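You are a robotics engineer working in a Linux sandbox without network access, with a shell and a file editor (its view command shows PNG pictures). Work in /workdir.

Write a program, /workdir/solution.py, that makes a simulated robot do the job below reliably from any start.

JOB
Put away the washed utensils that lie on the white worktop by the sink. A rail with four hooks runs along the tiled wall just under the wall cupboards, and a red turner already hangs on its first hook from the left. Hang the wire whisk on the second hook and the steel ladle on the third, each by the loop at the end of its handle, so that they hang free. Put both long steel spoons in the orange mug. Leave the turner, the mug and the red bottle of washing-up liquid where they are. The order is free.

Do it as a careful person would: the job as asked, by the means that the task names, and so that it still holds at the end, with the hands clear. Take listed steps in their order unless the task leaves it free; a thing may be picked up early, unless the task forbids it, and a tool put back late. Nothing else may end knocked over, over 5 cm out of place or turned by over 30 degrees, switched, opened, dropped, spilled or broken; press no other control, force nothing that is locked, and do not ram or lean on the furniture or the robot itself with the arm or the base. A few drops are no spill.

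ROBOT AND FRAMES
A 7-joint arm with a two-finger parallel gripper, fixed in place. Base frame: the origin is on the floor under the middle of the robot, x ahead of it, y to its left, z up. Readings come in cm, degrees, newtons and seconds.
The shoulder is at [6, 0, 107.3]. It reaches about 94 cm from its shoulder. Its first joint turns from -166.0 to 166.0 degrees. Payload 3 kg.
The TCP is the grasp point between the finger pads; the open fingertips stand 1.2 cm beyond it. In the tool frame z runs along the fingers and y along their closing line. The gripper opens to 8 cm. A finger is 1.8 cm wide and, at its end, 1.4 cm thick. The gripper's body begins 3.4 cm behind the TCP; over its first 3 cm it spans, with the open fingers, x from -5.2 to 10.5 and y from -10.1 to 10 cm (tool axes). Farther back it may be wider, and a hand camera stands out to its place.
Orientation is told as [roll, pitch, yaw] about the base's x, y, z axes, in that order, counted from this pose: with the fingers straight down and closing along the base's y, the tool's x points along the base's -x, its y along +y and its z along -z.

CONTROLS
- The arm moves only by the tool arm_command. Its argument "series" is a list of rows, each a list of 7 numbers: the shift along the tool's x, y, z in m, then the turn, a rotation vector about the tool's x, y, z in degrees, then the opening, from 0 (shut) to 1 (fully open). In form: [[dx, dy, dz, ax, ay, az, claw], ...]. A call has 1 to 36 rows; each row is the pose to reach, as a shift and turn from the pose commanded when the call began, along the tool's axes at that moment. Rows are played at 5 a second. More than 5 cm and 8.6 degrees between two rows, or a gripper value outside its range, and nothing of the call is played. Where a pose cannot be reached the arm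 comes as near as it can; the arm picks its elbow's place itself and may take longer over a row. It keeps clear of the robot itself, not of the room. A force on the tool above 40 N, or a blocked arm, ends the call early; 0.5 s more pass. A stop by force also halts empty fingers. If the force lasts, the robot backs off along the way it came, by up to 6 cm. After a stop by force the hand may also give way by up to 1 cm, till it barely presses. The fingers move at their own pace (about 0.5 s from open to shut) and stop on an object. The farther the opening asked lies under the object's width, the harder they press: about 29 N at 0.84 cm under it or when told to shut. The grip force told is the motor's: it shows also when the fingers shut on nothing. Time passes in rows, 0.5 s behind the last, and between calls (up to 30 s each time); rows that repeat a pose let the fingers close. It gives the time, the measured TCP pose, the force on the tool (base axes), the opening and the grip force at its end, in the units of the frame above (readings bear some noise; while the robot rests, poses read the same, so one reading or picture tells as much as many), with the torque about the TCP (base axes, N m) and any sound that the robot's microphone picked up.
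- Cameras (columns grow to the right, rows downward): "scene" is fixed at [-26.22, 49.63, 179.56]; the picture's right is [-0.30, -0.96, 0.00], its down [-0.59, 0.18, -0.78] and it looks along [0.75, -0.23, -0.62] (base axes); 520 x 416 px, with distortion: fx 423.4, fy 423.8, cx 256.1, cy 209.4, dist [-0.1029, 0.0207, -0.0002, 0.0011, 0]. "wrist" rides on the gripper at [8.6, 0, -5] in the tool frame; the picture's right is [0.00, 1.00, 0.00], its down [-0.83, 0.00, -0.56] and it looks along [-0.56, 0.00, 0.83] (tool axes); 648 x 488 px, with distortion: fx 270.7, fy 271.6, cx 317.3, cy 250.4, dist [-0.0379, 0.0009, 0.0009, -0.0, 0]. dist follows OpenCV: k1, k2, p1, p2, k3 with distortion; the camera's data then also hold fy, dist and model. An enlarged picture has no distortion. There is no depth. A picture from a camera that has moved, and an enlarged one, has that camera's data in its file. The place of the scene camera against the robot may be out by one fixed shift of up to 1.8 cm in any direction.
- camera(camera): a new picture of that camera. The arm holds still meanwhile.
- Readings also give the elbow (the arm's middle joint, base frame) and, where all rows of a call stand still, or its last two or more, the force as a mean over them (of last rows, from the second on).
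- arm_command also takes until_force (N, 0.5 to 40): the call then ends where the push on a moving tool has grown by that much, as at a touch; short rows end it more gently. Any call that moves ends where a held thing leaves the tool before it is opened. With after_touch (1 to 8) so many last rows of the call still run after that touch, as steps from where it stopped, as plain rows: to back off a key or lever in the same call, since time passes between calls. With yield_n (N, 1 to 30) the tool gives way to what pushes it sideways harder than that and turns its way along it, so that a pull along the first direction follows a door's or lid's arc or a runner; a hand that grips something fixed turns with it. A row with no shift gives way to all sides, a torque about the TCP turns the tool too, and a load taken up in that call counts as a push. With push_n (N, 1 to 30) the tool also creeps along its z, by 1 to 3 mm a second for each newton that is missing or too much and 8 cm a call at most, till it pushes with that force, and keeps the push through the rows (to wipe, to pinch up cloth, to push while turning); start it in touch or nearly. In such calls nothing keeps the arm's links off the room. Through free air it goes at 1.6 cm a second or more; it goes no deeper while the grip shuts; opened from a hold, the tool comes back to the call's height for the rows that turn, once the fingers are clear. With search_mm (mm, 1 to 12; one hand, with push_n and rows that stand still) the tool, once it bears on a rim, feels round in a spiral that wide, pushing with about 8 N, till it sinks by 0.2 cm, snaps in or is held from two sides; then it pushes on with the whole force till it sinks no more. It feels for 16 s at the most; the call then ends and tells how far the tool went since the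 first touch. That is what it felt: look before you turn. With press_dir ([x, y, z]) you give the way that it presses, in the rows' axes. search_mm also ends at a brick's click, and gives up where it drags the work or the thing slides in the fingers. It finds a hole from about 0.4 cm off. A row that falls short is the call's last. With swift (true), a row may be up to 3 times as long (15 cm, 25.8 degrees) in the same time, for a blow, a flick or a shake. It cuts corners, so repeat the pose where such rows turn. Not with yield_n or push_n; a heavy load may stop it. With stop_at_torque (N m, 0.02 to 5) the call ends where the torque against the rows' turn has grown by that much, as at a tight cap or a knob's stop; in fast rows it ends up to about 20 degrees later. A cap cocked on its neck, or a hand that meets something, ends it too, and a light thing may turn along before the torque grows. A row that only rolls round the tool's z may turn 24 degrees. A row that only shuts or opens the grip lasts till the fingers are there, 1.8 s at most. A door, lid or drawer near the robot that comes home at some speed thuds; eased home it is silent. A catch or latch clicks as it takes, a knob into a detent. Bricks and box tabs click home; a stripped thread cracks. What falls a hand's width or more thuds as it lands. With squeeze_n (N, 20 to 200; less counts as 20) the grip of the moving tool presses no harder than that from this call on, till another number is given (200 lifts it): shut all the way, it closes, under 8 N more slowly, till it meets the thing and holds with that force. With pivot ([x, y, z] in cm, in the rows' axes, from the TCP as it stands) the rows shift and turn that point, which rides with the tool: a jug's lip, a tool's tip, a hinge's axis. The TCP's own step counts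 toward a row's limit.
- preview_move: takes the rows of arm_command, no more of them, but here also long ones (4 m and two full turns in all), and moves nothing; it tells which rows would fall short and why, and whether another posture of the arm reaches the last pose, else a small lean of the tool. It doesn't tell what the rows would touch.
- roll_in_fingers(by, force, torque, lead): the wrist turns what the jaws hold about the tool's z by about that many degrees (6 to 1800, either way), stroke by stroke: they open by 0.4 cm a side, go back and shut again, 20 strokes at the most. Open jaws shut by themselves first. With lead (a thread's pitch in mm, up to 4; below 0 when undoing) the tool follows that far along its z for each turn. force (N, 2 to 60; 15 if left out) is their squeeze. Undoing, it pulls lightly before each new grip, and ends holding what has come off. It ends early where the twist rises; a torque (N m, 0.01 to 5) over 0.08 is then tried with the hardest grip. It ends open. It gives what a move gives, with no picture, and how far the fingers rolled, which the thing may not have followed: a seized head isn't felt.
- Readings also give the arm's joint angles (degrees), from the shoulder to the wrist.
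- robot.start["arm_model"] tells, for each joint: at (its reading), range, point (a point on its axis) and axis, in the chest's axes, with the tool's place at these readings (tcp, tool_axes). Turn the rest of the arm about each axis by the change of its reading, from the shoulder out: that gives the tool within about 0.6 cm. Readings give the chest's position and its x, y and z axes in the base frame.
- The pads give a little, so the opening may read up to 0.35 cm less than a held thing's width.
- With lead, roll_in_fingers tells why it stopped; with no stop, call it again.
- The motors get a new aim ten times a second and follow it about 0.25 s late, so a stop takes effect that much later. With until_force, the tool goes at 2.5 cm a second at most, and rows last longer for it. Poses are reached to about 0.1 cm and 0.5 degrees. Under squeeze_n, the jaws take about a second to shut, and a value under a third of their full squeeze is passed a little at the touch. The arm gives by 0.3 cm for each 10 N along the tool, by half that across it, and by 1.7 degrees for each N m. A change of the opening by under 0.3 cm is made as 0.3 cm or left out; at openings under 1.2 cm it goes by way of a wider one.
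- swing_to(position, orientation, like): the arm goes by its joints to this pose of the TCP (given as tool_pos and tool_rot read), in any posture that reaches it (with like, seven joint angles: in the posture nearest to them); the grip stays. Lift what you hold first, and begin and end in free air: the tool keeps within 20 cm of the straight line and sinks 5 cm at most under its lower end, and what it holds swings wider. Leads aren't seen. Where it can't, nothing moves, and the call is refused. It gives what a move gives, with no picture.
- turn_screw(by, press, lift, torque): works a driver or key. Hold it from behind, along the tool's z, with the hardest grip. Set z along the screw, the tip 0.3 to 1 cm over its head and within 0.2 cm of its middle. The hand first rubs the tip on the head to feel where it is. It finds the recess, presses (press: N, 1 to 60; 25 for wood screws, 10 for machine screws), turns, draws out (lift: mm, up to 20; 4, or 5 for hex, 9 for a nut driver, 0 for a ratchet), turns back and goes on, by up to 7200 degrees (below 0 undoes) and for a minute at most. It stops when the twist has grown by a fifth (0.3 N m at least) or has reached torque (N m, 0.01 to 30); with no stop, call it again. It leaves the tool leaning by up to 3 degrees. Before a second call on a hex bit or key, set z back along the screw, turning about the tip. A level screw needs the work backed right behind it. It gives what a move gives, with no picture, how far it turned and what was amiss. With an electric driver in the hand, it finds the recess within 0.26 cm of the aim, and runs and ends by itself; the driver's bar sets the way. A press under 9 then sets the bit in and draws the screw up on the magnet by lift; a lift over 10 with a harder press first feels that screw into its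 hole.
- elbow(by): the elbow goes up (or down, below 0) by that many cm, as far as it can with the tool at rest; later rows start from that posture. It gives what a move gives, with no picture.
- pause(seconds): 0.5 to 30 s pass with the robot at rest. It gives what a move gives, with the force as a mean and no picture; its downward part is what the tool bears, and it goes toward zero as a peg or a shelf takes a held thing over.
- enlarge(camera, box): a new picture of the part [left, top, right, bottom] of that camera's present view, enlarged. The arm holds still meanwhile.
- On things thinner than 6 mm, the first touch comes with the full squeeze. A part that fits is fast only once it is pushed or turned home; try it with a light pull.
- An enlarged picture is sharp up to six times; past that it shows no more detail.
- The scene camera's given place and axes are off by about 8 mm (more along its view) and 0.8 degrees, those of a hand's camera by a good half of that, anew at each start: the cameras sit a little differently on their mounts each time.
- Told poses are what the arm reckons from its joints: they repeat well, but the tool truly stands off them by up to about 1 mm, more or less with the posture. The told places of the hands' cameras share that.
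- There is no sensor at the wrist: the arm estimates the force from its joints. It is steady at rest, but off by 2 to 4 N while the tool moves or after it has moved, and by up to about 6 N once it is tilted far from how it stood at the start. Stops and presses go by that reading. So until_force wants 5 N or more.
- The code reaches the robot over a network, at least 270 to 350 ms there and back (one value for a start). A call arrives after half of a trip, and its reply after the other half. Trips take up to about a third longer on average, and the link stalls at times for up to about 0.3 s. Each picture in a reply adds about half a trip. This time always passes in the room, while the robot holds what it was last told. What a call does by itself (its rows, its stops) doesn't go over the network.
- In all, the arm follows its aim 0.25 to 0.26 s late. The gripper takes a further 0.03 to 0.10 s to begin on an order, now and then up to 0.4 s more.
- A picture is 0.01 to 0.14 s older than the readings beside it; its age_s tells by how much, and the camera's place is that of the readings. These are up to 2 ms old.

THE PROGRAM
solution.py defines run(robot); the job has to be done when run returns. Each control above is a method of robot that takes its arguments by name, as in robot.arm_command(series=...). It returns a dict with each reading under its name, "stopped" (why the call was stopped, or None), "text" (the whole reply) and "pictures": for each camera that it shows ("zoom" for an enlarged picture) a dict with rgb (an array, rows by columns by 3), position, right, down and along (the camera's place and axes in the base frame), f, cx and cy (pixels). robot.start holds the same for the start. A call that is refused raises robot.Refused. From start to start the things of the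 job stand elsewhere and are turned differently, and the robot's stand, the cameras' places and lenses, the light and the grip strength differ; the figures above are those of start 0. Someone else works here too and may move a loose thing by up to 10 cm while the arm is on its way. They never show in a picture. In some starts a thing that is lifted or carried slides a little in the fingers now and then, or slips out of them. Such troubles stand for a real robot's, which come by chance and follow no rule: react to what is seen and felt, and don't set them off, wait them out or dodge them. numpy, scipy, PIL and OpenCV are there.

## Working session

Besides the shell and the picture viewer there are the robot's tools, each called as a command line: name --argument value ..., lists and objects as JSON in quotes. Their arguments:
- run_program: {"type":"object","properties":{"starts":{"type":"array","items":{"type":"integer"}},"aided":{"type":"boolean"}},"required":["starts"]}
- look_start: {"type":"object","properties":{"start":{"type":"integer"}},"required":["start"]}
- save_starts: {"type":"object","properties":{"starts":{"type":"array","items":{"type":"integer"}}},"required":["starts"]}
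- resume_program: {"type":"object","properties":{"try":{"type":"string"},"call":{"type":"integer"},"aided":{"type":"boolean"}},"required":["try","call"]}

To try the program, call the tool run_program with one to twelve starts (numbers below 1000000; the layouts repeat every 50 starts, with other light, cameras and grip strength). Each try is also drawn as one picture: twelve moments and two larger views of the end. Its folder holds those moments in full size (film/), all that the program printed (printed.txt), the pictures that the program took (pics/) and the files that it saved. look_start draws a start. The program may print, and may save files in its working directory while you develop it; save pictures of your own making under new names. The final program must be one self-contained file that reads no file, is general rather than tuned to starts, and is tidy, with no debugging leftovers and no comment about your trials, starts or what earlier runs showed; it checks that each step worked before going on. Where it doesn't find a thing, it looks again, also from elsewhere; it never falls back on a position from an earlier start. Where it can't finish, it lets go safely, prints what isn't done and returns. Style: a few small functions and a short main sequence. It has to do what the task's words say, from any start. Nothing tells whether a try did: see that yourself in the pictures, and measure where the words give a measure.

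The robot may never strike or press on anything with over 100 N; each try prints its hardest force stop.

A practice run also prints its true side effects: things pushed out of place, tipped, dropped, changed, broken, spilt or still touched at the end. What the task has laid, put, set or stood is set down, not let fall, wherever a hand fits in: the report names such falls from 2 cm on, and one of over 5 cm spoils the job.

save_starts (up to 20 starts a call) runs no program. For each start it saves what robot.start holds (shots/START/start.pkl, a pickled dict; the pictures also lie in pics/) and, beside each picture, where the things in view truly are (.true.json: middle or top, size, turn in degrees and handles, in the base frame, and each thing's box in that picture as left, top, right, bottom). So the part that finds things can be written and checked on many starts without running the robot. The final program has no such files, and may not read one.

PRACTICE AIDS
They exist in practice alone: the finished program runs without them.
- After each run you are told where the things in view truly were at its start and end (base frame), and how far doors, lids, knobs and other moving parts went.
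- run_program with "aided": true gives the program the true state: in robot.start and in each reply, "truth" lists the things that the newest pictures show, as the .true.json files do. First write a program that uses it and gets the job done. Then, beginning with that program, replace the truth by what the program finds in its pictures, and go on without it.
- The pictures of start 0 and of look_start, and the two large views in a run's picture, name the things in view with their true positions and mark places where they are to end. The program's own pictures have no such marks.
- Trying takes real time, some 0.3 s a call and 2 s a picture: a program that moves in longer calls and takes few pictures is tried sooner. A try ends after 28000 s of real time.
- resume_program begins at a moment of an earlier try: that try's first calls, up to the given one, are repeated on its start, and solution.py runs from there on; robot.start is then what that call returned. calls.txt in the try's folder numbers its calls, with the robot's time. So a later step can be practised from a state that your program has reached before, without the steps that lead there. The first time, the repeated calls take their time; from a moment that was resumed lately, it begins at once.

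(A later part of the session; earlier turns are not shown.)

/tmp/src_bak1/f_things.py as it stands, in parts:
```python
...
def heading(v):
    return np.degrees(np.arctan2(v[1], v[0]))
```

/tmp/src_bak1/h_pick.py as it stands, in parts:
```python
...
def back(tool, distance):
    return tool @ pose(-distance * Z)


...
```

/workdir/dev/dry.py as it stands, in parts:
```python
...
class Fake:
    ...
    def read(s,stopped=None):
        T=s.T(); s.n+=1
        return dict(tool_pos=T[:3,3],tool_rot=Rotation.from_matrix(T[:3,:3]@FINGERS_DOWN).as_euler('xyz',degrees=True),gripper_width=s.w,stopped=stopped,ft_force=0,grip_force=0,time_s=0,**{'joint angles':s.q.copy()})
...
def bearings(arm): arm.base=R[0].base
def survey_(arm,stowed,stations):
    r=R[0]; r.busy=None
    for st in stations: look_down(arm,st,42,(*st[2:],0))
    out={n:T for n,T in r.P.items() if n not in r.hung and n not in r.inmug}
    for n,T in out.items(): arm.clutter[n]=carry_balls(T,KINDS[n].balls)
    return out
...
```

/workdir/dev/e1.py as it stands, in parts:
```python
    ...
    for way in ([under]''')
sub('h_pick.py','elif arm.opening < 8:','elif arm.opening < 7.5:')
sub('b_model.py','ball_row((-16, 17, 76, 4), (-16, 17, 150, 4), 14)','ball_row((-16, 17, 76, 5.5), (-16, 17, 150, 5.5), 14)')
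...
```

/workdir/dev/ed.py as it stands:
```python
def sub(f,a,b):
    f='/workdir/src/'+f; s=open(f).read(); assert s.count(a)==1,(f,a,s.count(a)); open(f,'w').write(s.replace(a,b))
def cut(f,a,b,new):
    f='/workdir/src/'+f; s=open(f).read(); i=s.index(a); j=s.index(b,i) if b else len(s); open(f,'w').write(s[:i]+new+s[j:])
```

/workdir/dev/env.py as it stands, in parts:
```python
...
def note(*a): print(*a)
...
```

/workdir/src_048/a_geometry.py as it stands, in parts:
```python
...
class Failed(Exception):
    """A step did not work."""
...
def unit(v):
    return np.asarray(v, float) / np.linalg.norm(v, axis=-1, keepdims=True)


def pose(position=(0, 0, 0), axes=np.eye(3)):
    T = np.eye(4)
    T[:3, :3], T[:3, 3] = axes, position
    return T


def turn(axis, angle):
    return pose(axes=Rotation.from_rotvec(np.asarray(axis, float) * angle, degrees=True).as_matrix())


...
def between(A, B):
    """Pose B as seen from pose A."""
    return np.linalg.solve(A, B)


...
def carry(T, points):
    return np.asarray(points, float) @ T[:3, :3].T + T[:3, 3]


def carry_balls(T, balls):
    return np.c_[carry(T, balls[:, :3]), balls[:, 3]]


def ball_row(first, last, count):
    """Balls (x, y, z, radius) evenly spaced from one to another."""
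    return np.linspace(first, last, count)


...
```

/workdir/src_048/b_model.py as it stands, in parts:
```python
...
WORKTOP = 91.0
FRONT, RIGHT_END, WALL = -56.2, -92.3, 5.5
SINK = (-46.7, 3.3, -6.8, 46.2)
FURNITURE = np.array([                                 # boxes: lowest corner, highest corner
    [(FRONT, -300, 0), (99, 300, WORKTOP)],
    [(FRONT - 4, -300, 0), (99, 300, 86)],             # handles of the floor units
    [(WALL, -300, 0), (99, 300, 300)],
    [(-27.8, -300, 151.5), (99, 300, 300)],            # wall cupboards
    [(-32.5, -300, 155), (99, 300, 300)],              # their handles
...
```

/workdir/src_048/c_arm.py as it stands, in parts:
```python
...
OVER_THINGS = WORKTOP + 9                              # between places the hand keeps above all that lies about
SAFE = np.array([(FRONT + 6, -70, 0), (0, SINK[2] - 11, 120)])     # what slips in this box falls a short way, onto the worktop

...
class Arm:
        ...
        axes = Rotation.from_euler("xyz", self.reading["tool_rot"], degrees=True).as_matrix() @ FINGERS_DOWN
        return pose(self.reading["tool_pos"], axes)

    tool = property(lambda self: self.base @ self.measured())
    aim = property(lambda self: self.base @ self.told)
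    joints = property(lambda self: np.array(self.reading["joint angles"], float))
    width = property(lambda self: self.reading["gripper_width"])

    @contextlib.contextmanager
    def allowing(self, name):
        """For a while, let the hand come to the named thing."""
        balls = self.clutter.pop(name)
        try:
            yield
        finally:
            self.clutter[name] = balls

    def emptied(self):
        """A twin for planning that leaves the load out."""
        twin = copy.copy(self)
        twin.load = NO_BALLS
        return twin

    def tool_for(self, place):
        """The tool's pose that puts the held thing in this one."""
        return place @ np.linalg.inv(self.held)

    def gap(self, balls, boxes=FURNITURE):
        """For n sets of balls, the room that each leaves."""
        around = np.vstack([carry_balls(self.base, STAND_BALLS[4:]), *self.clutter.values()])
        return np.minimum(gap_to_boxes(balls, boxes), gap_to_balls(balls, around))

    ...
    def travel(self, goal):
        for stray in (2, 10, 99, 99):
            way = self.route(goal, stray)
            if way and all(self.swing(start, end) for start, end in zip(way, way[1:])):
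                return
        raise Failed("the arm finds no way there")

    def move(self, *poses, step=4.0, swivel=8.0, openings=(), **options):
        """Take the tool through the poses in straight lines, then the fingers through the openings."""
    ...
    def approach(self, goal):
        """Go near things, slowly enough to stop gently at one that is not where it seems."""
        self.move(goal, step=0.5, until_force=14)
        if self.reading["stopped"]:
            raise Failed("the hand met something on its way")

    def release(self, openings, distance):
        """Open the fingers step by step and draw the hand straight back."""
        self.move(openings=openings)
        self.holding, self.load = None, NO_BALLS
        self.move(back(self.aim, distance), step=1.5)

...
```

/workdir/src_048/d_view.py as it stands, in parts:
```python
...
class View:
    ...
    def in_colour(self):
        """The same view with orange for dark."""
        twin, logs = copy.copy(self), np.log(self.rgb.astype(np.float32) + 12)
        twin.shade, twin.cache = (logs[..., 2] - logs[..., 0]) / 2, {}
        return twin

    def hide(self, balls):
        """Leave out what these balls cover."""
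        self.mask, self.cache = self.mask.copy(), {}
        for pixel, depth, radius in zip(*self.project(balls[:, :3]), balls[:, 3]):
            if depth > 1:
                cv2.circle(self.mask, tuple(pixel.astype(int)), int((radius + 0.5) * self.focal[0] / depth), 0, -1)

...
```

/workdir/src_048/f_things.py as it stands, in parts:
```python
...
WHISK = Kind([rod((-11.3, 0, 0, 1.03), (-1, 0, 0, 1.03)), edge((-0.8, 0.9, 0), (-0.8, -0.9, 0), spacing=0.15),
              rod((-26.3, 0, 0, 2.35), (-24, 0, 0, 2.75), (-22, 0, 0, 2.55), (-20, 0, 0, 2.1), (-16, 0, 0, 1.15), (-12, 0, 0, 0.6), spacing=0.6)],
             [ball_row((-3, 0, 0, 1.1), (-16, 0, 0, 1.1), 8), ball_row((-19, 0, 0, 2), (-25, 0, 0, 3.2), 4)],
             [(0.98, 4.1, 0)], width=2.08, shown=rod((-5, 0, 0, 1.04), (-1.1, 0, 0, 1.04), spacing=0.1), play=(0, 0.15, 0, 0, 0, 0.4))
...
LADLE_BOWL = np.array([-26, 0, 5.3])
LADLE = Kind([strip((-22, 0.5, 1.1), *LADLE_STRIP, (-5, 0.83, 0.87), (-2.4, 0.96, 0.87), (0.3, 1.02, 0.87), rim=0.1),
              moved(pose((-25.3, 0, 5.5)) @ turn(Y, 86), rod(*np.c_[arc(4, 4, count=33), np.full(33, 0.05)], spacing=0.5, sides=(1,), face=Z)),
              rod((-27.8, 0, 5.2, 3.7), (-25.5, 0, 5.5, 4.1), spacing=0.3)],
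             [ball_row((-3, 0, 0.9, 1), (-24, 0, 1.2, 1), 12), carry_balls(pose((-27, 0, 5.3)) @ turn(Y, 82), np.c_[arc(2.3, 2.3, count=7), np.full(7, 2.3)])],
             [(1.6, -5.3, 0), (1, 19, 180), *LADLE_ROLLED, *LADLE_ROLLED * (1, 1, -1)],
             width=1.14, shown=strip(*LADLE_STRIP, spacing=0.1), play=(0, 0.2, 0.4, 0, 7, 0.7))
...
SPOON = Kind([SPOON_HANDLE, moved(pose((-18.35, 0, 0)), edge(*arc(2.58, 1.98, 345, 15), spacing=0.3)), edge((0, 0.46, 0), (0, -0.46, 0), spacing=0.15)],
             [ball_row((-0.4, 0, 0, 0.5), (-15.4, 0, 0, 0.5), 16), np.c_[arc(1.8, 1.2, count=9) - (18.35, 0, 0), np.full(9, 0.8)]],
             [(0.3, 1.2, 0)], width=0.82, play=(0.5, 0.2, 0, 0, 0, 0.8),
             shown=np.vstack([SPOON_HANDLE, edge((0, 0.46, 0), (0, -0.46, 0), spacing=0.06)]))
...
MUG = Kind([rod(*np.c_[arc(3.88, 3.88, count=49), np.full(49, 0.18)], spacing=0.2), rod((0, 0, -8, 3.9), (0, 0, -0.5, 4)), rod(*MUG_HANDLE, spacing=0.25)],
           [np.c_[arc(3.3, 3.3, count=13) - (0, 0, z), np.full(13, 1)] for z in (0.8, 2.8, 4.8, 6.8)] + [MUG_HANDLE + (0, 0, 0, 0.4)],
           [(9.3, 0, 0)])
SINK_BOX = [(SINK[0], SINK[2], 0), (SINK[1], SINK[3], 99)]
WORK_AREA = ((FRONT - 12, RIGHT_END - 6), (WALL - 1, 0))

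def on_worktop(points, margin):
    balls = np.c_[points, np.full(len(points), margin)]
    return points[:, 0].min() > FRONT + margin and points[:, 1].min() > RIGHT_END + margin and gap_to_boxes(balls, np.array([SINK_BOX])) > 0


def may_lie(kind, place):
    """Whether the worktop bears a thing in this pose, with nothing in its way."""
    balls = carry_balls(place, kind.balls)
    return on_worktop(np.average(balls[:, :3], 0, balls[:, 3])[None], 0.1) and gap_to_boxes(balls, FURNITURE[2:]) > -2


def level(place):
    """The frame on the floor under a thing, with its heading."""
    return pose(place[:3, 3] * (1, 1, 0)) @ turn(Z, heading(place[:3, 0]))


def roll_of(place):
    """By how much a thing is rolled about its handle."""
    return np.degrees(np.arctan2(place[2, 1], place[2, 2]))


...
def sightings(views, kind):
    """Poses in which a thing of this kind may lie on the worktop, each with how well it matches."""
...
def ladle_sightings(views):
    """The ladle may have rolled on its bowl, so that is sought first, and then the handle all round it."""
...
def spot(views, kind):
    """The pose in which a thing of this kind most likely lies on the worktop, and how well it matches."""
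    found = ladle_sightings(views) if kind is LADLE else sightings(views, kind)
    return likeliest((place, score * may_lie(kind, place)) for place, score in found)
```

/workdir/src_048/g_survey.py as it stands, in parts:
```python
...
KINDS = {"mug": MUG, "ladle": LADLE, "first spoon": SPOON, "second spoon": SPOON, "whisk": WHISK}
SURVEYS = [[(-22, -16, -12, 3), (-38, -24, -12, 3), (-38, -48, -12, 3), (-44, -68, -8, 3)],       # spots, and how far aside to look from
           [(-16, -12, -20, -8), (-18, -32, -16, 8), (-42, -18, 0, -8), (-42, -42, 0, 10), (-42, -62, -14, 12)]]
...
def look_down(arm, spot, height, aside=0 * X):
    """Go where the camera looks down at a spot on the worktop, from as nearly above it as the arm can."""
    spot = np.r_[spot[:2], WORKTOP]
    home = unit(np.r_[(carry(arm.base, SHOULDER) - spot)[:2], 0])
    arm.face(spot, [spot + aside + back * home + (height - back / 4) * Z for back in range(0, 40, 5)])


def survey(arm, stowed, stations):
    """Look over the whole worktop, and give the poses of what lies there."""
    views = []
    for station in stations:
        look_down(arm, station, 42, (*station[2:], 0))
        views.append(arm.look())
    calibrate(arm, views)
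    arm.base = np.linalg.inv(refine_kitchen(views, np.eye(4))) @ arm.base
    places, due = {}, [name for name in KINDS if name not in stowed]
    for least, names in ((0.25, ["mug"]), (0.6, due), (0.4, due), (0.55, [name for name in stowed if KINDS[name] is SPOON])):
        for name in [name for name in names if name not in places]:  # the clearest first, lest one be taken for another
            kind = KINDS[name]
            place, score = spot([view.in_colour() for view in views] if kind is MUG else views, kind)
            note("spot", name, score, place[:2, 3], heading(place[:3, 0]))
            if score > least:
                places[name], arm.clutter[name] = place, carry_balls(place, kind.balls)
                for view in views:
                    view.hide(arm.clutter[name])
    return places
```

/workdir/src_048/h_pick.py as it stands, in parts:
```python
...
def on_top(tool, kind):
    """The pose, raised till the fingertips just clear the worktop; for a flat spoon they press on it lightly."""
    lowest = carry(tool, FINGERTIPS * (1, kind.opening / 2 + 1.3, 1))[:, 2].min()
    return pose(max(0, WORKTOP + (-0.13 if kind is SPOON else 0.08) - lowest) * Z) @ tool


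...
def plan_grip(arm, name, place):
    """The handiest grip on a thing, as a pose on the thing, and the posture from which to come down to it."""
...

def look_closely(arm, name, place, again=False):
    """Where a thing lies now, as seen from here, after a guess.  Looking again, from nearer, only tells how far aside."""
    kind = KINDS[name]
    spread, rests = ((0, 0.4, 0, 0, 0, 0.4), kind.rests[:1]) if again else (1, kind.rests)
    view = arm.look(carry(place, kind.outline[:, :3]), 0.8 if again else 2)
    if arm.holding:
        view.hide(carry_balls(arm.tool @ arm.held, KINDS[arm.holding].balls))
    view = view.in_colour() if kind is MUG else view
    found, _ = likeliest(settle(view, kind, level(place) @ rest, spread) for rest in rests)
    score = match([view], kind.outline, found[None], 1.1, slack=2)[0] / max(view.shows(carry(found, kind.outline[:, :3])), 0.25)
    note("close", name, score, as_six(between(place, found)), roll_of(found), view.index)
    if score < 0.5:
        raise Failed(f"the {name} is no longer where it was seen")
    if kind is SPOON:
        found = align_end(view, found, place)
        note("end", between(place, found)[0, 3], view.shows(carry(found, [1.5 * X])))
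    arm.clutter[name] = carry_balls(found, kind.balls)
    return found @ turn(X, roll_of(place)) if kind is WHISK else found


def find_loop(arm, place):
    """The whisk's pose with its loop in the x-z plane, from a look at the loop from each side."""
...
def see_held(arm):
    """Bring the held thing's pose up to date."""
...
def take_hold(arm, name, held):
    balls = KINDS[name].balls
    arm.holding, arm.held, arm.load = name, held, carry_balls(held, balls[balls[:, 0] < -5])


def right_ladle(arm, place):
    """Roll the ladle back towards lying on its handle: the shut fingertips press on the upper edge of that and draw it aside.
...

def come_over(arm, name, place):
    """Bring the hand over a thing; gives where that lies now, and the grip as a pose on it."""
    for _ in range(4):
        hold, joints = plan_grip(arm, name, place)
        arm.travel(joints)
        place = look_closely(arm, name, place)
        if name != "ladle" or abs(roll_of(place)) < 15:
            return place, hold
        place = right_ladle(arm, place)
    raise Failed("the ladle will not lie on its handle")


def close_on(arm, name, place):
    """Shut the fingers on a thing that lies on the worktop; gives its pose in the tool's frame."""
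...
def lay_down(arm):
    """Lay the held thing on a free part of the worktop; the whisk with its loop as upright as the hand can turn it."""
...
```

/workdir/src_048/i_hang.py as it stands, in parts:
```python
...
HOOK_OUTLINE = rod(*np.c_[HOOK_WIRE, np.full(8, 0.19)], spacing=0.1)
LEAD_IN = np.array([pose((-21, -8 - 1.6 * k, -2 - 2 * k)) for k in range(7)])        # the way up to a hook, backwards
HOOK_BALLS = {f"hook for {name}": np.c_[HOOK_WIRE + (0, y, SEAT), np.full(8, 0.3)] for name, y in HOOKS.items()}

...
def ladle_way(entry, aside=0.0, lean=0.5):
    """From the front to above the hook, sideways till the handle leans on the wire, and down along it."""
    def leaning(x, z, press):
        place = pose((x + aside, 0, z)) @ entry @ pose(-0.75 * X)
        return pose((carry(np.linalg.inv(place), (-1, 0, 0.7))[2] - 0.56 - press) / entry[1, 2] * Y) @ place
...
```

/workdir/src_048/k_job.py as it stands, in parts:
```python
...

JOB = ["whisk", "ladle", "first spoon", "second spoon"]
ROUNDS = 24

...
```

```bash
cd /workdir/dev; diff -rq ../src ../src_048; cat > e2.py <<'E'
from ed import *
# ---- arm
sub('c_arm.py',"SAFE = np.array([(FRONT + 6, -70, 0), (0, SINK[2] - 11, 120)])     #","SAFE = np.array([(FRONT + 12, -70, 0), (0, SINK[2] - 20, 118)])    #")
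sub('c_arm.py',"for stray in (2, 10, 99, 99):","for stray in (2, 6, 12, 99, 99):")
sub('c_arm.py','''    def emptied(self):''','''    @contextlib.contextmanager
    def leaving_by(self, *poses):
        """Should a step fail meanwhile, first take the tool away through these poses."""
        try:
            yield
        except Failed:
            self.move(*poses, step=1)
            raise

    def emptied(self):''')
# ---- things
sub('f_things.py','''WORK_AREA =''','''SINK_RIM = np.vstack([ball_row((SINK[0] + 0.5, SINK[2] + 0.5, WORKTOP, 0.5), (*corner, WORKTOP, 0.5), 50)      # it looks much like a handle
                      for corner in ((SINK[1], SINK[2] + 0.5), (SINK[0] + 0.5, SINK[3]))])
WORK_AREA =''')
sub('f_things.py',"balls[:, 3])[None], 0.1) and","balls[:, 3])[None], -1.5) and")
# ---- survey
sub('g_survey.py','''def survey(arm, stowed, stations):''','''def look_again(arm, views, name):
    """The pose of a thing that does not show clearly in the views, from a close look at the three likeliest; None if it is in none."""
    kind, tried = KINDS[name], []
    found = [*sightings(views, kind), *(ladle_sightings(views) if kind is LADLE else ())]
    for guess, score in sorted(found, key=lambda one: -one[1]):
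        middle = carry(guess, kind.balls[:, :3].mean(0))
        if score > 0.2 and may_lie(kind, guess) and len(tried) < 3 and all(np.linalg.norm(middle - other) > 4 for other in tried):
            tried.append(middle)
            note("again", name, score, guess[:2, 3], heading(guess[:3, 0]))
            with contextlib.suppress(Failed):
                look_down(arm, middle, 30)
                return look_closely(arm, name, guess, least=0.65)
    return None


def survey(arm, stowed, stations):''')
sub('g_survey.py','''    places, due = {}, [name for name in KINDS if name not in stowed]
    for least, names in ((0.25, ["mug"]), (0.6, due), (0.4, due), (0.55, [name for name in stowed if KINDS[name] is SPOON])):
        for name in [name for name in names if name not in places]:  # the clearest first, lest one be taken for another
            kind = KINDS[name]
            place, score = spot([view.in_colour() for view in views] if kind is MUG else views, kind)
            note("spot", name, score, place[:2, 3], heading(place[:3, 0]))
            if score > least:
                places[name], arm.clutter[name] = place, carry_balls(place, kind.balls)
                for view in views:
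                    view.hide(arm.clutter[name])
    return places''','''    places, due = {}, [name for name in JOB if name not in stowed]
    for view in views:
        view.hide(SINK_RIM)
    for least, names in ((0.25, ["mug"]), (0.6, due), (0.4, due), (0.55, [name for name in stowed if KINDS[name] is SPOON])):
        for name in [name for name in KINDS if name in names and name not in places]:      # the clearest first, lest one be taken for another
            kind = KINDS[name]
            place, score = spot([view.in_colour() for view in views] if kind is MUG else views, kind)
            note("spot", name, score, place[:2, 3], heading(place[:3, 0]))
            if score > least:
                places[name], arm.clutter[name] = place, carry_balls(place, kind.balls)
                for view in views:
                    view.hide(arm.clutter[name])
    found = {name: look_again(arm, views, name) for name in due if name not in places}
    return places | {name: place for name, place in found.items() if place is not None}''')
sub('g_survey.py','''SURVEYS =''','''JOB = ["whisk", "ladle", "first spoon", "second spoon"]
SURVEYS =''')
sub('k_job.py','''JOB = ["whisk", "ladle", "first spoon", "second spoon"]
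''','')
# ---- pick
sub('h_pick.py','def look_closely(arm, name, place, again=False):','def look_closely(arm, name, place, again=False, least=0.5):')
sub('h_pick.py','    if score < 0.5:\n        raise Failed(f"the {name} is no longer','    if score < least:\n        raise Failed(f"the {name} is no longer')
sub('h_pick.py','''    if arm.holding:
        view.hide(carry_balls(arm.tool @ arm.held, KINDS[arm.holding].balls))''','''    view.hide(carry_balls(arm.tool @ arm.held, KINDS[arm.holding].balls) if arm.holding else SINK_RIM)''')
sub('h_pick.py','''def come_over(arm, name, place):
    """Bring the hand over a thing; gives where that lies now, and the grip as a pose on it."""
    for _ in range(4):
        hold, joints = plan_grip(arm, name, place)
        arm.travel(joints)
        place = look_closely(arm, name, place)
        if name != "ladle" or abs(roll_of(place)) < 15:
            return place, hold
        place = right_ladle(arm, place)
''','''def fetch_ladle(arm, place, hold):
    """Pinch the ladle with an upright hand, however it is rolled, and lay it down in the open; gives its pose there."""
    tool = on_top(pose(carry(place, hold[:3, 3]), (level(place) @ LADLE.rests[0] @ hold)[:3, :3]), LADLE)
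    arm.opening = LADLE.opening
    arm.approach(back(tool, 2))
    arm.move(tool, step=0.3, until_force=10)
    arm.move(openings=(0, 0, 0))
    note("fetch", arm.width, (arm.tool - tool)[:3, 3])
    lift(arm, "ladle", between(arm.tool, place))
    return lay_down(arm, between(level(place), place))


def come_over(arm, name, place):
    """Bring the hand over a thing; gives where that lies now, and the grip as a pose on it."""
    for attempt in range(7):
        hold, joints = plan_grip(arm, name, place)
        arm.travel(joints)
        place = look_closely(arm, name, place)
        if name != "ladle" or abs(roll_of(place)) < 15:
            return place, hold
        rolls_freely = on_worktop(carry(place, [0 * X, LADLE_BOWL]), 4) and attempt != 3
        place = rolls_freely and right_ladle(arm, place) or fetch_ladle(arm, place, hold)
''')
E
echo
```

```text
(no output)
```

```bash
cd /workdir/dev; python3 - <<'E'
s=open('e2.py').read()
i=s.index("sub('h_pick.py','''def come_over")
s=s[:i]+'''cut('h_pick.py','def come_over(','def close_on(',"""def fetch_ladle(arm, place, hold):
    \\"\\"\\"Pinch the ladle with an upright hand, however it is rolled, and lay it down in the open; gives its pose there.\\"\\"\\"
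    tool = on_top(pose(carry(place, hold[:3, 3]), (level(place) @ LADLE.rests[0] @ hold)[:3, :3]), LADLE)
    arm.opening = LADLE.opening
    arm.approach(back(tool, 2))
    arm.move(tool, step=0.3, until_force=10)
    arm.move(openings=(0, 0, 0))
    note("fetch", arm.width, (arm.tool - tool)[:3, 3])
    lift(arm, "ladle", between(arm.tool, place))
    return lay_down(arm)


def come_over(arm, name, place):
    \\"\\"\\"Bring the hand over a thing; gives where that lies now, and the grip as a pose on it.\\"\\"\\"
    for attempt in range(6):
        hold, joints = plan_grip(arm, name, place)
        arm.travel(joints)
        place = look_closely(arm, name, place)
        if name != "ladle" or abs(roll_of(place)) < 15:
            return place, hold
        balls = arm.clutter[name]
        with arm.allowing(name):
            can_roll = on_worktop(balls[:, :3], 2) and (attempt or arm.gap(balls, FURNITURE[2:]) > 6)
        place = right_ladle(arm, place) if can_roll else fetch_ladle(arm, place, hold)
    raise Failed("the ladle will not lie on its handle")


""")
cut('h_pick.py','def pick(','    costs, places = zip',"""def lift(arm, name, held):
    take_hold(arm, name, held)
    del arm.clutter[name]
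    arm.move(pose(2 * Z) @ arm.aim, step=0.7)
    arm.move(pose(11 * Z) @ arm.aim, step=2)


def pick(arm, name, place):
    \\"\\"\\"Take a thing off the worktop.\\"\\"\\"
    if name == "whisk":
        place = find_loop(arm, place)
    lift(arm, name, close_on(arm, name, place))
    see_held(arm)


def lay_down(arm):
    \\"\\"\\"Lay the held thing on a free part of the worktop, as upright as the hand can turn it; gives its pose there.\\"\\"\\"
    name, kind = arm.holding, KINDS[arm.holding]
    rests = [kind.rests[0] @ turn(X, roll) for roll in range(-90, 90, 6)] if kind is WHISK else kind.rests
    options = [(np.hypot(x + 35, y + 26) / 10 + abs(yaw) / 90 + abs(roll_of(rest)) / 6, pose((x, y, 0)) @ turn(Z, yaw) @ pose(13 * X) @ rest)
               for x in range(-45, -24, 5) for y in range(-56, -13, 6) for yaw in (0, 90, -90, 180) for rest in rests]
""")
sub('h_pick.py',"""    arm.release([kind.opening] * 3, 11)
""","""    arm.release([kind.opening] * 3, 11)
    return places[order[number]]
""")
sub('h_pick.py',"""    if arm.holding and arm.width > 0.12:
""","""    if arm.holding == "ladle" and arm.width > 1.3:     # it has slid to where its handle is wider
        along = np.interp(arm.width, (1.3, 1.45, 1.75, 2), (-13, -9.3, -5.5, -2))
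        take_hold(arm, "ladle", arm.held @ pose((np.linalg.inv(arm.held)[0, 3] - along) * X))
    if arm.holding and arm.width > 0.12:
""")
# ---- hanging
sub('i_hang.py',"""    return [leaning(*step) for step in ((-5, high, -1.8), (-0.4, high, -1.8), (-0.4, high, lean), (0.2, 2.2, lean), (0, -2.2, lean))]""",
"""    return [leaning(*step) for step in ((-5, high + lean, -1.8), (-0.4, high + lean, -1.8), (-0.4, high + lean, 0),
                                        (-0.4, high, lean), (0.2, 2.2, lean), (0, -2.2, lean))]""")
cut('i_hang.py',"    for aside, lean in ((0, 0.5), (-0.3, 1.2), (0.3, 1.2)):","        arch = carry(np.linalg.inv(hook) @ arm.tool @ arm.held, 0.75 * X)\\n","""    for aside, lean in ((0, 0.5), (0.3, 1.1), (-0.3, 1.1)):
        see_held(arm)
        *over, funnel, low = map(tool, ladle_way(entry, aside, lean))
        with arm.leaving_by(over[0]):
            arm.move(*over, step=0.7)
        arm.move(funnel, low, step=0.2, until_force=10)
""")
sub('i_hang.py',"        arm.move(*map(tool, (*over[::-1], front)), step=0.7)","        arm.move(*over[::-1], step=0.7)")
cut('i_hang.py',"    for aside in (-0.1, -0.4, 0.2,","    hook = pose(0.8 * aside * sight) @ hook","""    with arm.leaving_by(*map(tool, (over, *around[::-1], near))):
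        hook = lower_loop(arm, hook, over, threaded)
""")
sub('i_hang.py',"    hook = pose(0.8 * aside * sight) @ hook\\n","")
sub('i_hang.py',"    sight = unit(((hook @ over) - tool(over) @ arm.lens)[:3, 3] * (1, 1, 0))      # along it the loop's place is least sure\\n","")
sub('i_hang.py',"def thread_whisk(arm, hook):\\n    \\"\\"\\"Bring the whisk's loop over the hook's tip and try it with a tug; gives","""def lower_loop(arm, hook, over, threaded):
    \\"\\"\\"Lower the whisk's loop, here and there, till a tug tells that the hook's tip is in it; gives the hook's pose as felt.\\"\\"\\"
    sight = unit((hook @ over - arm.tool @ arm.lens)[:3, 3] * (1, 1, 0))      # along it the loop's place is least sure
    for aside in (-0.1, -0.4, 0.2, -0.7, 0.5, -1, 0.8, -1.3):
        see_held(arm)
        guess = pose(aside * sight) @ hook
        arm.move(arm.tool_for(guess @ over))
        arm.move(arm.tool_for(guess @ threaded), step=0.15, until_force=10)
        note("lowered", aside, (arm.tool @ arm.held)[:3, 3] - hook[:3, 3], arm.reading["ft_force"], arm.reading["stopped"])
        if not arm.reading["stopped"] and (arm.tool @ arm.held - guess @ threaded)[2, 3] < 0.3:
            arm.move(arm.tool_for(guess @ threaded @ pose(-1.3 * X)), step=0.1, until_force=10)
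            note("tug", (arm.tool @ arm.held)[:3, 3] - hook[:3, 3], arm.reading["ft_force"], arm.reading["stopped"])
            if arm.reading["stopped"]:
                return pose(0.8 * aside * sight) @ hook
        arm.move(pose(1.8 * Z) @ arm.aim, step=0.5)
    raise Failed("the whisk's loop would not go over its hook")


def thread_whisk(arm, hook):
    \\"\\"\\"Bring the whisk's loop over the hook's tip; gives""")
'''
open('e2.py','w').write(s)
E
./py e2.py; cd ..; sed -n '/^def lower_loop/,/^def hang(/p' src/i_hang.py
```

```text
def lower_loop(arm, hook, over, threaded):
    """Lower the whisk's loop, here and there, till a tug tells that the hook's tip is in it; gives the hook's pose as felt."""
    sight = unit((hook @ over - arm.tool @ arm.lens)[:3, 3] * (1, 1, 0))      # along it the loop's place is least sure
    for aside in (-0.1, -0.4, 0.2, -0.7, 0.5, -1, 0.8, -1.3):
        see_held(arm)
        guess = pose(aside * sight) @ hook
        arm.move(arm.tool_for(guess @ over))
        arm.move(arm.tool_for(guess @ threaded), step=0.15, until_force=10)
        note("lowered", aside, (arm.tool @ arm.held)[:3, 3] - hook[:3, 3], arm.reading["ft_force"], arm.reading["stopped"])
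        if not arm.reading["stopped"] and (arm.tool @ arm.held - guess @ threaded)[2, 3] < 0.3:
            arm.move(arm.tool_for(guess @ threaded @ pose(-1.3 * X)), step=0.1, until_force=10)
            note("tug", (arm.tool @ arm.held)[:3, 3] - hook[:3, 3], arm.reading["ft_force"], arm.reading["stopped"])
            if arm.reading["stopped"]:
                return pose(0.8 * aside * sight) @ hook
        arm.move(pose(1.8 * Z) @ arm.aim, step=0.5)
    raise Failed("the whisk's loop would not go over its hook")


def thread_whisk(arm, hook):
    """Bring the whisk's loop over the hook's tip; gives the tool's way to swing it down."""
    entries = [((rise / 15) ** 2 + (roll / 15) ** 2 + abs(twist - 30) / 60, attitude(twist, rise, -90 - roll))
               for twist in (15, 30, 45, 60) for rise in (5, 10, 15, 20, 24) for roll in range(-10, 31, 5)]
    exits = [((90 - rise) / 6 + (twist / 30) ** 2 + (swing / 15) ** 2, attitude(twist, rise, -90, swing))
             for twist in (20, 30, 40) for rise in range(35, 76, 5) for swing in (-10, 0, 10, 20)]
    entry, leaving = come_to_hook(arm, hook, whisk_way, entries, exits)
    tool = lambda T: arm.tool_for(hook @ T)
    near, under, *around, over, _, threaded = whisk_way(entry)
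    views = []
    for way in ([under], around, [over]):
        arm.move(*map(tool, way), step=1.5)
        views.append(arm.look(carry(hook, HOOK_WIRE[:5]), 0.8))
        views[-1].hide(carry_balls(arm.tool @ arm.held, ball_row((-1.3, 0, 0, 0.6), (-8, 0, 0, 0.6), 12)))
    seen, score = fit(views, HOOK_OUTLINE[HOOK_OUTLINE[:, 0] < 0.5], hook, (0.2, 0.2, 0.1, 0, 0, 0), 1.5, flipped=1)
    note("hook again", score, seen[:3, 3] - hook[:3, 3], view_ids(views))
    hook = seen if score > 0.35 else hook
    with arm.leaving_by(*map(tool, (over, *around[::-1], near))):
        hook = lower_loop(arm, hook, over, threaded)
    swing = [entry @ nudge(as_six(between(entry, leaving)) * share) for share in np.linspace(0, 1, 9)]
    bend = [(-1.4, 0, 1)] + [(-0.75 - 0.65 * np.cos(angle), 0, 0.65 - 0.65 * np.sin(angle)) for angle in np.radians(np.linspace(10, 75, 8))]
    return [tool(pose(point) @ turned) for point, turned in zip(bend, swing)]


def ladle_way(entry, aside=0.0, lean=0.5):
    """From the front to above the hook, sideways till the handle leans on the wire, and down along it."""
    def leaning(x, z, press):
        place = pose((x + aside, 0, z)) @ entry @ pose(-0.75 * X)
        return pose((carry(np.linalg.inv(place), (-1, 0, 0.7))[2] - 0.56 - press) / entry[1, 2] * Y) @ place
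    high = 3.1 + 2 * entry[2, 0]
    return [leaning(*step) for step in ((-5, high + lean, -1.8), (-0.4, high + lean, -1.8), (-0.4, high + lean, 0),
                                        (-0.4, high, lean), (0.2, 2.2, lean), (0, -2.2, lean))]


def thread_ladle(arm, hook):
    """Lower the ladle's bent end over the hook till the hook bears it; gives the tool's way to swing it down."""
    entries = [((90 - rise) / 10 + (twist / 10) ** 2 + ((swing - 10) / 20) ** 2, attitude(side * twist, rise, side * 90, swing))
               for side in (1, -1) for twist in (0, -6, -12) for rise in range(45, 81, 5) for swing in (0, 10, 20, 30)]
    exits = [((90 - rise) / 10 + (twist / 20) ** 2 + ((swing - 10) / 10) ** 2, attitude(side * twist, rise, side * 90, swing))
             for side in (1, -1) for twist in (0, -10, -20, -30) for rise in range(40, 81, 5) for swing in (5, 10, 15, 20)]
    entry, leaving = come_to_hook(arm, hook, ladle_way, entries, exits)
    tool = lambda T: arm.tool_for(hook @ T)
    for aside, lean in ((0, 0.5), (0.3, 1.1), (-0.3, 1.1)):
        see_held(arm)
        *over, funnel, low = map(tool, ladle_way(entry, aside, lean))
        with arm.leaving_by(over[0]):
            arm.move(*over, step=0.7)
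        arm.move(funnel, low, step=0.2, until_force=10)
        arch = carry(np.linalg.inv(hook) @ arm.tool @ arm.held, 0.75 * X)
        note("lowered", aside, arch, arm.reading["ft_force"], arm.reading["stopped"], "expected", 0.19 + 1.02 * entry[0, 0])
        if arm.reading["stopped"] and arch[2] < 1.3 + entry[0, 0]:
            break
        arm.move(*over[::-1], step=0.7)
    else:
        raise Failed("the ladle would not catch on its hook")
    with contextlib.suppress(Failed):
        see_held(arm)
    arch = carry(np.linalg.inv(hook) @ arm.tool @ arm.held, 0.75 * X) + 0.2 * Z
    return [tool(pose(arch) @ T @ pose(-0.75 * X)) for T in [entry, *glide(entry, leaving, 1, 3)]]


def hang(arm, hook):
```

```bash
cd /workdir/dev; cat > e3.py <<'E'
from ed import *
sub('i_hang.py',"arm.move(funnel, low, step=0.2, until_force=10)","arm.move(funnel, low, step=0.15, until_force=10)")
cut('i_hang.py',"LEAD_IN =","HOOK_BALLS","""LEAD_IN = np.array([pose((-min(5 + 8 * k, 21), -12 - k, -max(0, 3 * k - 4))) for k in range(7)])      # the way up to a hook, backwards
""")
E
./py e3.py; sed -i 's/def survey_(arm,stowed,stations):/def survey_(arm,stowed,stations):/' dry.py; (C=1 ./py dry.py 0 10 > /tmp/d0.txt 2>&1 & C=1 ./py dry.py 10 20 > /tmp/d1.txt 2>&1; wait); cat /tmp/d0.txt /tmp/d1.txt | cut -c1-260
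```

```text
0  47s 745 calls ['ladle', 'second spoon', 'first spoon'] {} ['lead 7', "FAILED the whisk's loop would not go over its hook", 'lay down whisk', 'lead 7', "FAILED the whisk's loop would not go over its hook", 'lay down whisk', 'lead 7', "FAILED the whisk's loop
     whisk 60 calls ymax -10 xmin -36 zmax 130 end [-34. -26. 106.] | ladle 12 calls ymax -22 xmin -44 zmax 117 end [-33. -25. 117.] | second 4 calls ymax -47 xmin -48 zmax 111 end [-44. -52. 111.] | first  12 calls ymax -50 xmin -48 zmax 111 end [-40. -51. 11
1  46s 679 calls ['ladle', 'second spoon', 'first spoon'] {} ['lead 7', "FAILED the whisk's loop would not go over its hook", 'lay down whisk', 'lead 7', "FAILED the whisk's loop would not go over its hook", 'lay down whisk', 'lead 7', "FAILED the whisk's loop
     whisk 64 calls ymax -12 xmin -37 zmax 132 end [-34. -26. 106.] | ladle 16 calls ymax -21 xmin -44 zmax 117 end [-33. -25. 117.] | second 13 calls ymax -43 xmin -46 zmax 111 end [-46. -45. 111.] | first  14 calls ymax -37 xmin -49 zmax 115 end [-49. -44. 1
2  51s 733 calls ['ladle', 'second spoon', 'first spoon'] {'free_hand': np.float64(-14.8), 'swing_to': np.float64(-14.8), 'come_to_hook': np.float64(-11.2), 'thread_whisk': np.float64(-16.3), 'lower_loop': np.float64(-16.2), 'leaving_by': np.float64(-15.7)} ['
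     whisk 56 calls ymax -11 xmin -36 zmax 139 end [-34. -26. 106.] | ladle 13 calls ymax -20 xmin -46 zmax 117 end [-33. -25. 117.] | second 4 calls ymax -52 xmin -45 zmax 111 end [-42. -55. 111.] | first  3 calls ymax -51 xmin -41 zmax 111 end [-41. -55. 111
3  41s 688 calls ['ladle', 'first spoon', 'second spoon'] {} ['lead 7', "FAILED the whisk's loop would not go over its hook", 'lay down whisk', 'lead 7', "FAILED the whisk's loop would not go over its hook", 'lay down whisk', 'lead 7', "FAILED the whisk's loop
     whisk 58 calls ymax -10 xmin -38 zmax 132 end [-34. -26. 106.] | ladle 14 calls ymax -20 xmin -42 zmax 118 end [-33. -23. 118.] | first  12 calls ymax -54 xmin -49 zmax 111 end [-49. -61. 111.] | second 2 calls ymax -52 xmin -49 zmax 111 end [-49. -61. 11
4  42s 699 calls ['ladle', 'second spoon', 'first spoon'] {} ['lead 7', "FAILED the whisk's loop would not go over its hook", 'lay down whisk', 'lead 7', "FAILED the whisk's loop would not go over its hook", 'lay down whisk', 'lead 7', "FAILED the whisk's loop
     whisk 61 calls ymax -10 xmin -40 zmax 131 end [-29. -26. 106.] | ladle 13 calls ymax -19 xmin -41 zmax 118 end [-33. -23. 118.] | second 12 calls ymax -45 xmin -40 zmax 110 end [-38. -47. 110.] | first  14 calls ymax -49 xmin -41 zmax 119 end [-41. -50. 1
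5  49s 727 calls ['ladle', 'first spoon', 'second spoon'] {} ['lead 7', "FAILED the whisk's loop would not go over its hook", 'lay down whisk', 'lead 7', "FAILED the whisk's loop would not go over its hook", 'lay down whisk', 'lead 7', "FAILED the whisk's loop
     whisk 60 calls ymax -10 xmin -36 zmax 130 end [-29. -26. 106.] | ladle 15 calls ymax -21 xmin -44 zmax 125 end [-32. -24. 125.] | first  12 calls ymax -49 xmin -50 zmax 111 end [-50. -62. 111.] | second 4 calls ymax -30 xmin -50 zmax 117 end [-50. -62. 11
6  63s 690 calls ['ladle', 'first spoon', 'second spoon'] {} ['lead 7', "FAILED the whisk's loop would not go over its hook", 'lay down whisk', 'lead 7', "FAILED the whisk's loop would not go over its hook", 'lay down whisk', 'lead 7', "FAILED the whisk's loop
     whisk 53 calls ymax -10 xmin -38 zmax 130 end [-34. -26. 106.] | ladle 12 calls ymax -23 xmin -44 zmax 125 end [-32. -26. 125.] | first  18 calls ymax -52 xmin -52 zmax 113 end [-47. -55. 111.] | second 12 calls ymax -46 xmin -47 zmax 111 end [-47. -55. 1
7  47s 700 calls ['ladle', 'first spoon', 'second spoon'] {} ['lead 7', "FAILED the whisk's loop would not go over its hook", 'lay down whisk', 'lead 7', "FAILED the whisk's loop would not go over its hook", 'lay down whisk', 'lead 7', "FAILED the whisk's loop
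     whisk 54 calls ymax -10 xmin -36 zmax 134 end [-34. -26. 106.] | ladle 15 calls ymax -20 xmin -40 zmax 118 end [-33. -23. 118.] | first  4 calls ymax -42 xmin -48 zmax 111 end [-47. -55. 111.] | second 12 calls ymax -46 xmin -43 zmax 111 end [-43. -55. 11
8  45s 681 calls ['ladle', 'first spoon', 'second spoon'] {} ['lead 7', "FAILED the whisk's loop would not go over its hook", 'lay down whisk', 'lead 7', "FAILED the whisk's loop would not go over its hook", 'lay down whisk', 'lead 2', "FAILED the whisk's loop
     whisk 51 calls ymax -10 xmin -36 zmax 136 end [-34. -26. 106.] | ladle 16 calls ymax -18 xmin -44 zmax 118 end [-33. -24. 118.] | first  15 calls ymax -46 xmin -42 zmax 111 end [-42. -50. 111.] | second 4 calls ymax -32 xmin -43 zmax 112 end [-42. -50. 11
9  23s 435 calls [] {} ['lead 7', "FAILED the whisk's loop would not go over its hook", 'lay down whisk', 'lead 7', "FAILED the whisk's loop would not go over its hook", 'lay down whisk', 'lead 7', "FAILED the whisk's loop would not go over its hook", 'lay dow
     whisk 44 calls ymax -10 xmin -38 zmax 130 end [-29. -14. 106.]
10  64s 724 calls ['ladle', 'first spoon', 'second spoon'] {'free_hand': np.float64(-0.0), 'swing_to': np.float64(-0.0)} ['lead 7', "FAILED the whisk's loop would not go over its hook", 'lay down whisk', 'lead 7', "FAILED the whisk's loop would not go over its
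     whisk 64 calls ymax -14 xmin -35 zmax 131 end [-34. -26. 106.] | ladle 12 calls ymax -24 xmin -40 zmax 125 end [-32. -26. 125.] | first  4 calls ymax -35 xmin -43 zmax 112 end [-40. -43. 112.] | second 8 calls ymax -42 xmin -40 zmax 111 end [-40. -42. 111
11  22s 463 calls ['second spoon'] {} ['lead 7', "FAILED the whisk's loop would not go over its hook", 'lay down whisk', 'lead 7', "FAILED the whisk's loop would not go over its hook", 'lay down whisk', 'lead 7', "FAILED the whisk's loop would not go over its 
     whisk 42 calls ymax -10 xmin -39 zmax 132 end [-29. -14. 106.] | second 13 calls ymax -41 xmin -47 zmax 114 end [-47. -53. 111.]
12  42s 692 calls ['ladle', 'second spoon', 'first spoon'] {} ['lead 7', "FAILED the whisk's loop would not go over its hook", 'lay down whisk', 'lead 7', "FAILED the whisk's loop would not go over its hook", 'lay down whisk', 'lead 7', "FAILED the whisk's loo
     whisk 60 calls ymax -10 xmin -36 zmax 131 end [-29. -26. 106.] | ladle 15 calls ymax -17 xmin -44 zmax 118 end [-33. -23. 118.] | second 12 calls ymax -33 xmin -46 zmax 110 end [-46. -34. 110.] | first  12 calls ymax -33 xmin -45 zmax 111 end [-45. -35. 1
13  62s 731 calls ['ladle', 'first spoon', 'second spoon'] {'swing_to': np.float64(-0.6), 'thread_ladle': np.float64(-0.4), 'hang': np.float64(-1.1)} ['lead 7', "FAILED the whisk's loop would not go over its hook", 'lay down whisk', 'lead 7', "FAILED the whisk
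     whisk 63 calls ymax -6 xmin -36 zmax 131 end [-34. -32. 106.] | ladle 12 calls ymax -23 xmin -41 zmax 117 end [-33. -25. 117.] | first  14 calls ymax -48 xmin -48 zmax 112 end [-46. -48. 112.] | second 8 calls ymax -40 xmin -49 zmax 111 end [-39. -49. 111
14  21s 438 calls [] {} ['lead 7', "FAILED the whisk's loop would not go over its hook", 'lay down whisk', 'lead 7', "FAILED the whisk's loop would not go over its hook", 'lay down whisk', 'lead 7', "FAILED the whisk's loop would not go over its hook", 'lay do
     whisk 45 calls ymax -13 xmin -35 zmax 131 end [-29. -32. 106.]
15  44s 696 calls ['ladle', 'second spoon', 'first spoon'] {} ['lead 7', "FAILED the whisk's loop would not go over its hook", 'lay down whisk', 'lead 7', "FAILED the whisk's loop would not go over its hook", 'lay down whisk', 'lead 7', "FAILED the whisk's loo
     whisk 55 calls ymax -10 xmin -41 zmax 134 end [-39. -26. 106.] | ladle 13 calls ymax -19 xmin -38 zmax 118 end [-33. -23. 118.] | second 15 calls ymax -46 xmin -50 zmax 112 end [-48. -52. 111.] | first  12 calls ymax -52 xmin -48 zmax 111 end [-48. -52. 1
16  50s 687 calls ['ladle', 'second spoon', 'first spoon'] {'free_hand': np.float64(-2.5), 'swing_to': np.float64(-2.5)} ['lead 7', "FAILED the whisk's loop would not go over its hook", 'lay down whisk', 'lead 7', "FAILED the whisk's loop would not go over its
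     whisk 58 calls ymax -10 xmin -40 zmax 131 end [-34. -26. 106.] | ladle 12 calls ymax -20 xmin -45 zmax 117 end [-33. -25. 117.] | second 12 calls ymax -43 xmin -50 zmax 110 end [-50. -49. 110.] | first  8 calls ymax -47 xmin -45 zmax 111 end [-45. -50. 11
17  50s 726 calls ['ladle', 'first spoon', 'second spoon'] {} ['lead 7', "FAILED the whisk's loop would not go over its hook", 'lay down whisk', 'lead 7', "FAILED the whisk's loop would not go over its hook", 'lay down whisk', 'lead 7', "FAILED the whisk's loo
     whisk 60 calls ymax -10 xmin -36 zmax 132 end [-34. -26. 106.] | ladle 12 calls ymax -20 xmin -45 zmax 117 end [-33. -25. 117.] | first  13 calls ymax -48 xmin -47 zmax 111 end [-47. -50. 111.] | second 2 calls ymax -45 xmin -46 zmax 111 end [-42. -49. 11
18  62s 740 calls ['ladle', 'second spoon', 'first spoon'] {} ['lead 7', "FAILED the whisk's loop would not go over its hook", 'lay down whisk', 'lead 7', "FAILED the whisk's loop would not go over its hook", 'lay down whisk', 'lead 7', "FAILED the whisk's loo
     whisk 57 calls ymax -10 xmin -36 zmax 131 end [-29. -26. 106.] | ladle 6 calls ymax -30 xmin -41 zmax 119 end [-35. -34. 119.] | second 4 calls ymax -39 xmin -51 zmax 111 end [-51. -58. 111.] | first  12 calls ymax -55 xmin -48 zmax 112 end [-44. -59. 111
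19  47s 730 calls ['ladle', 'first spoon', 'second spoon'] {} ['lead 6', "FAILED the whisk's loop would not go over its hook", 'lay down whisk', 'lead 7', "FAILED the whisk's loop would not go over its hook", 'lay down whisk', 'lead 7', "FAILED the whisk's loo
     whisk 57 calls ymax -10 xmin -36 zmax 136 end [-34. -26. 106.] | ladle 12 calls ymax -22 xmin -45 zmax 122 end [-32. -26. 122.] | first  8 calls ymax -45 xmin -47 zmax 111 end [-47. -49. 111.] | second 13 calls ymax -42 xmin -47 zmax 111 end [-47. -49. 11
```

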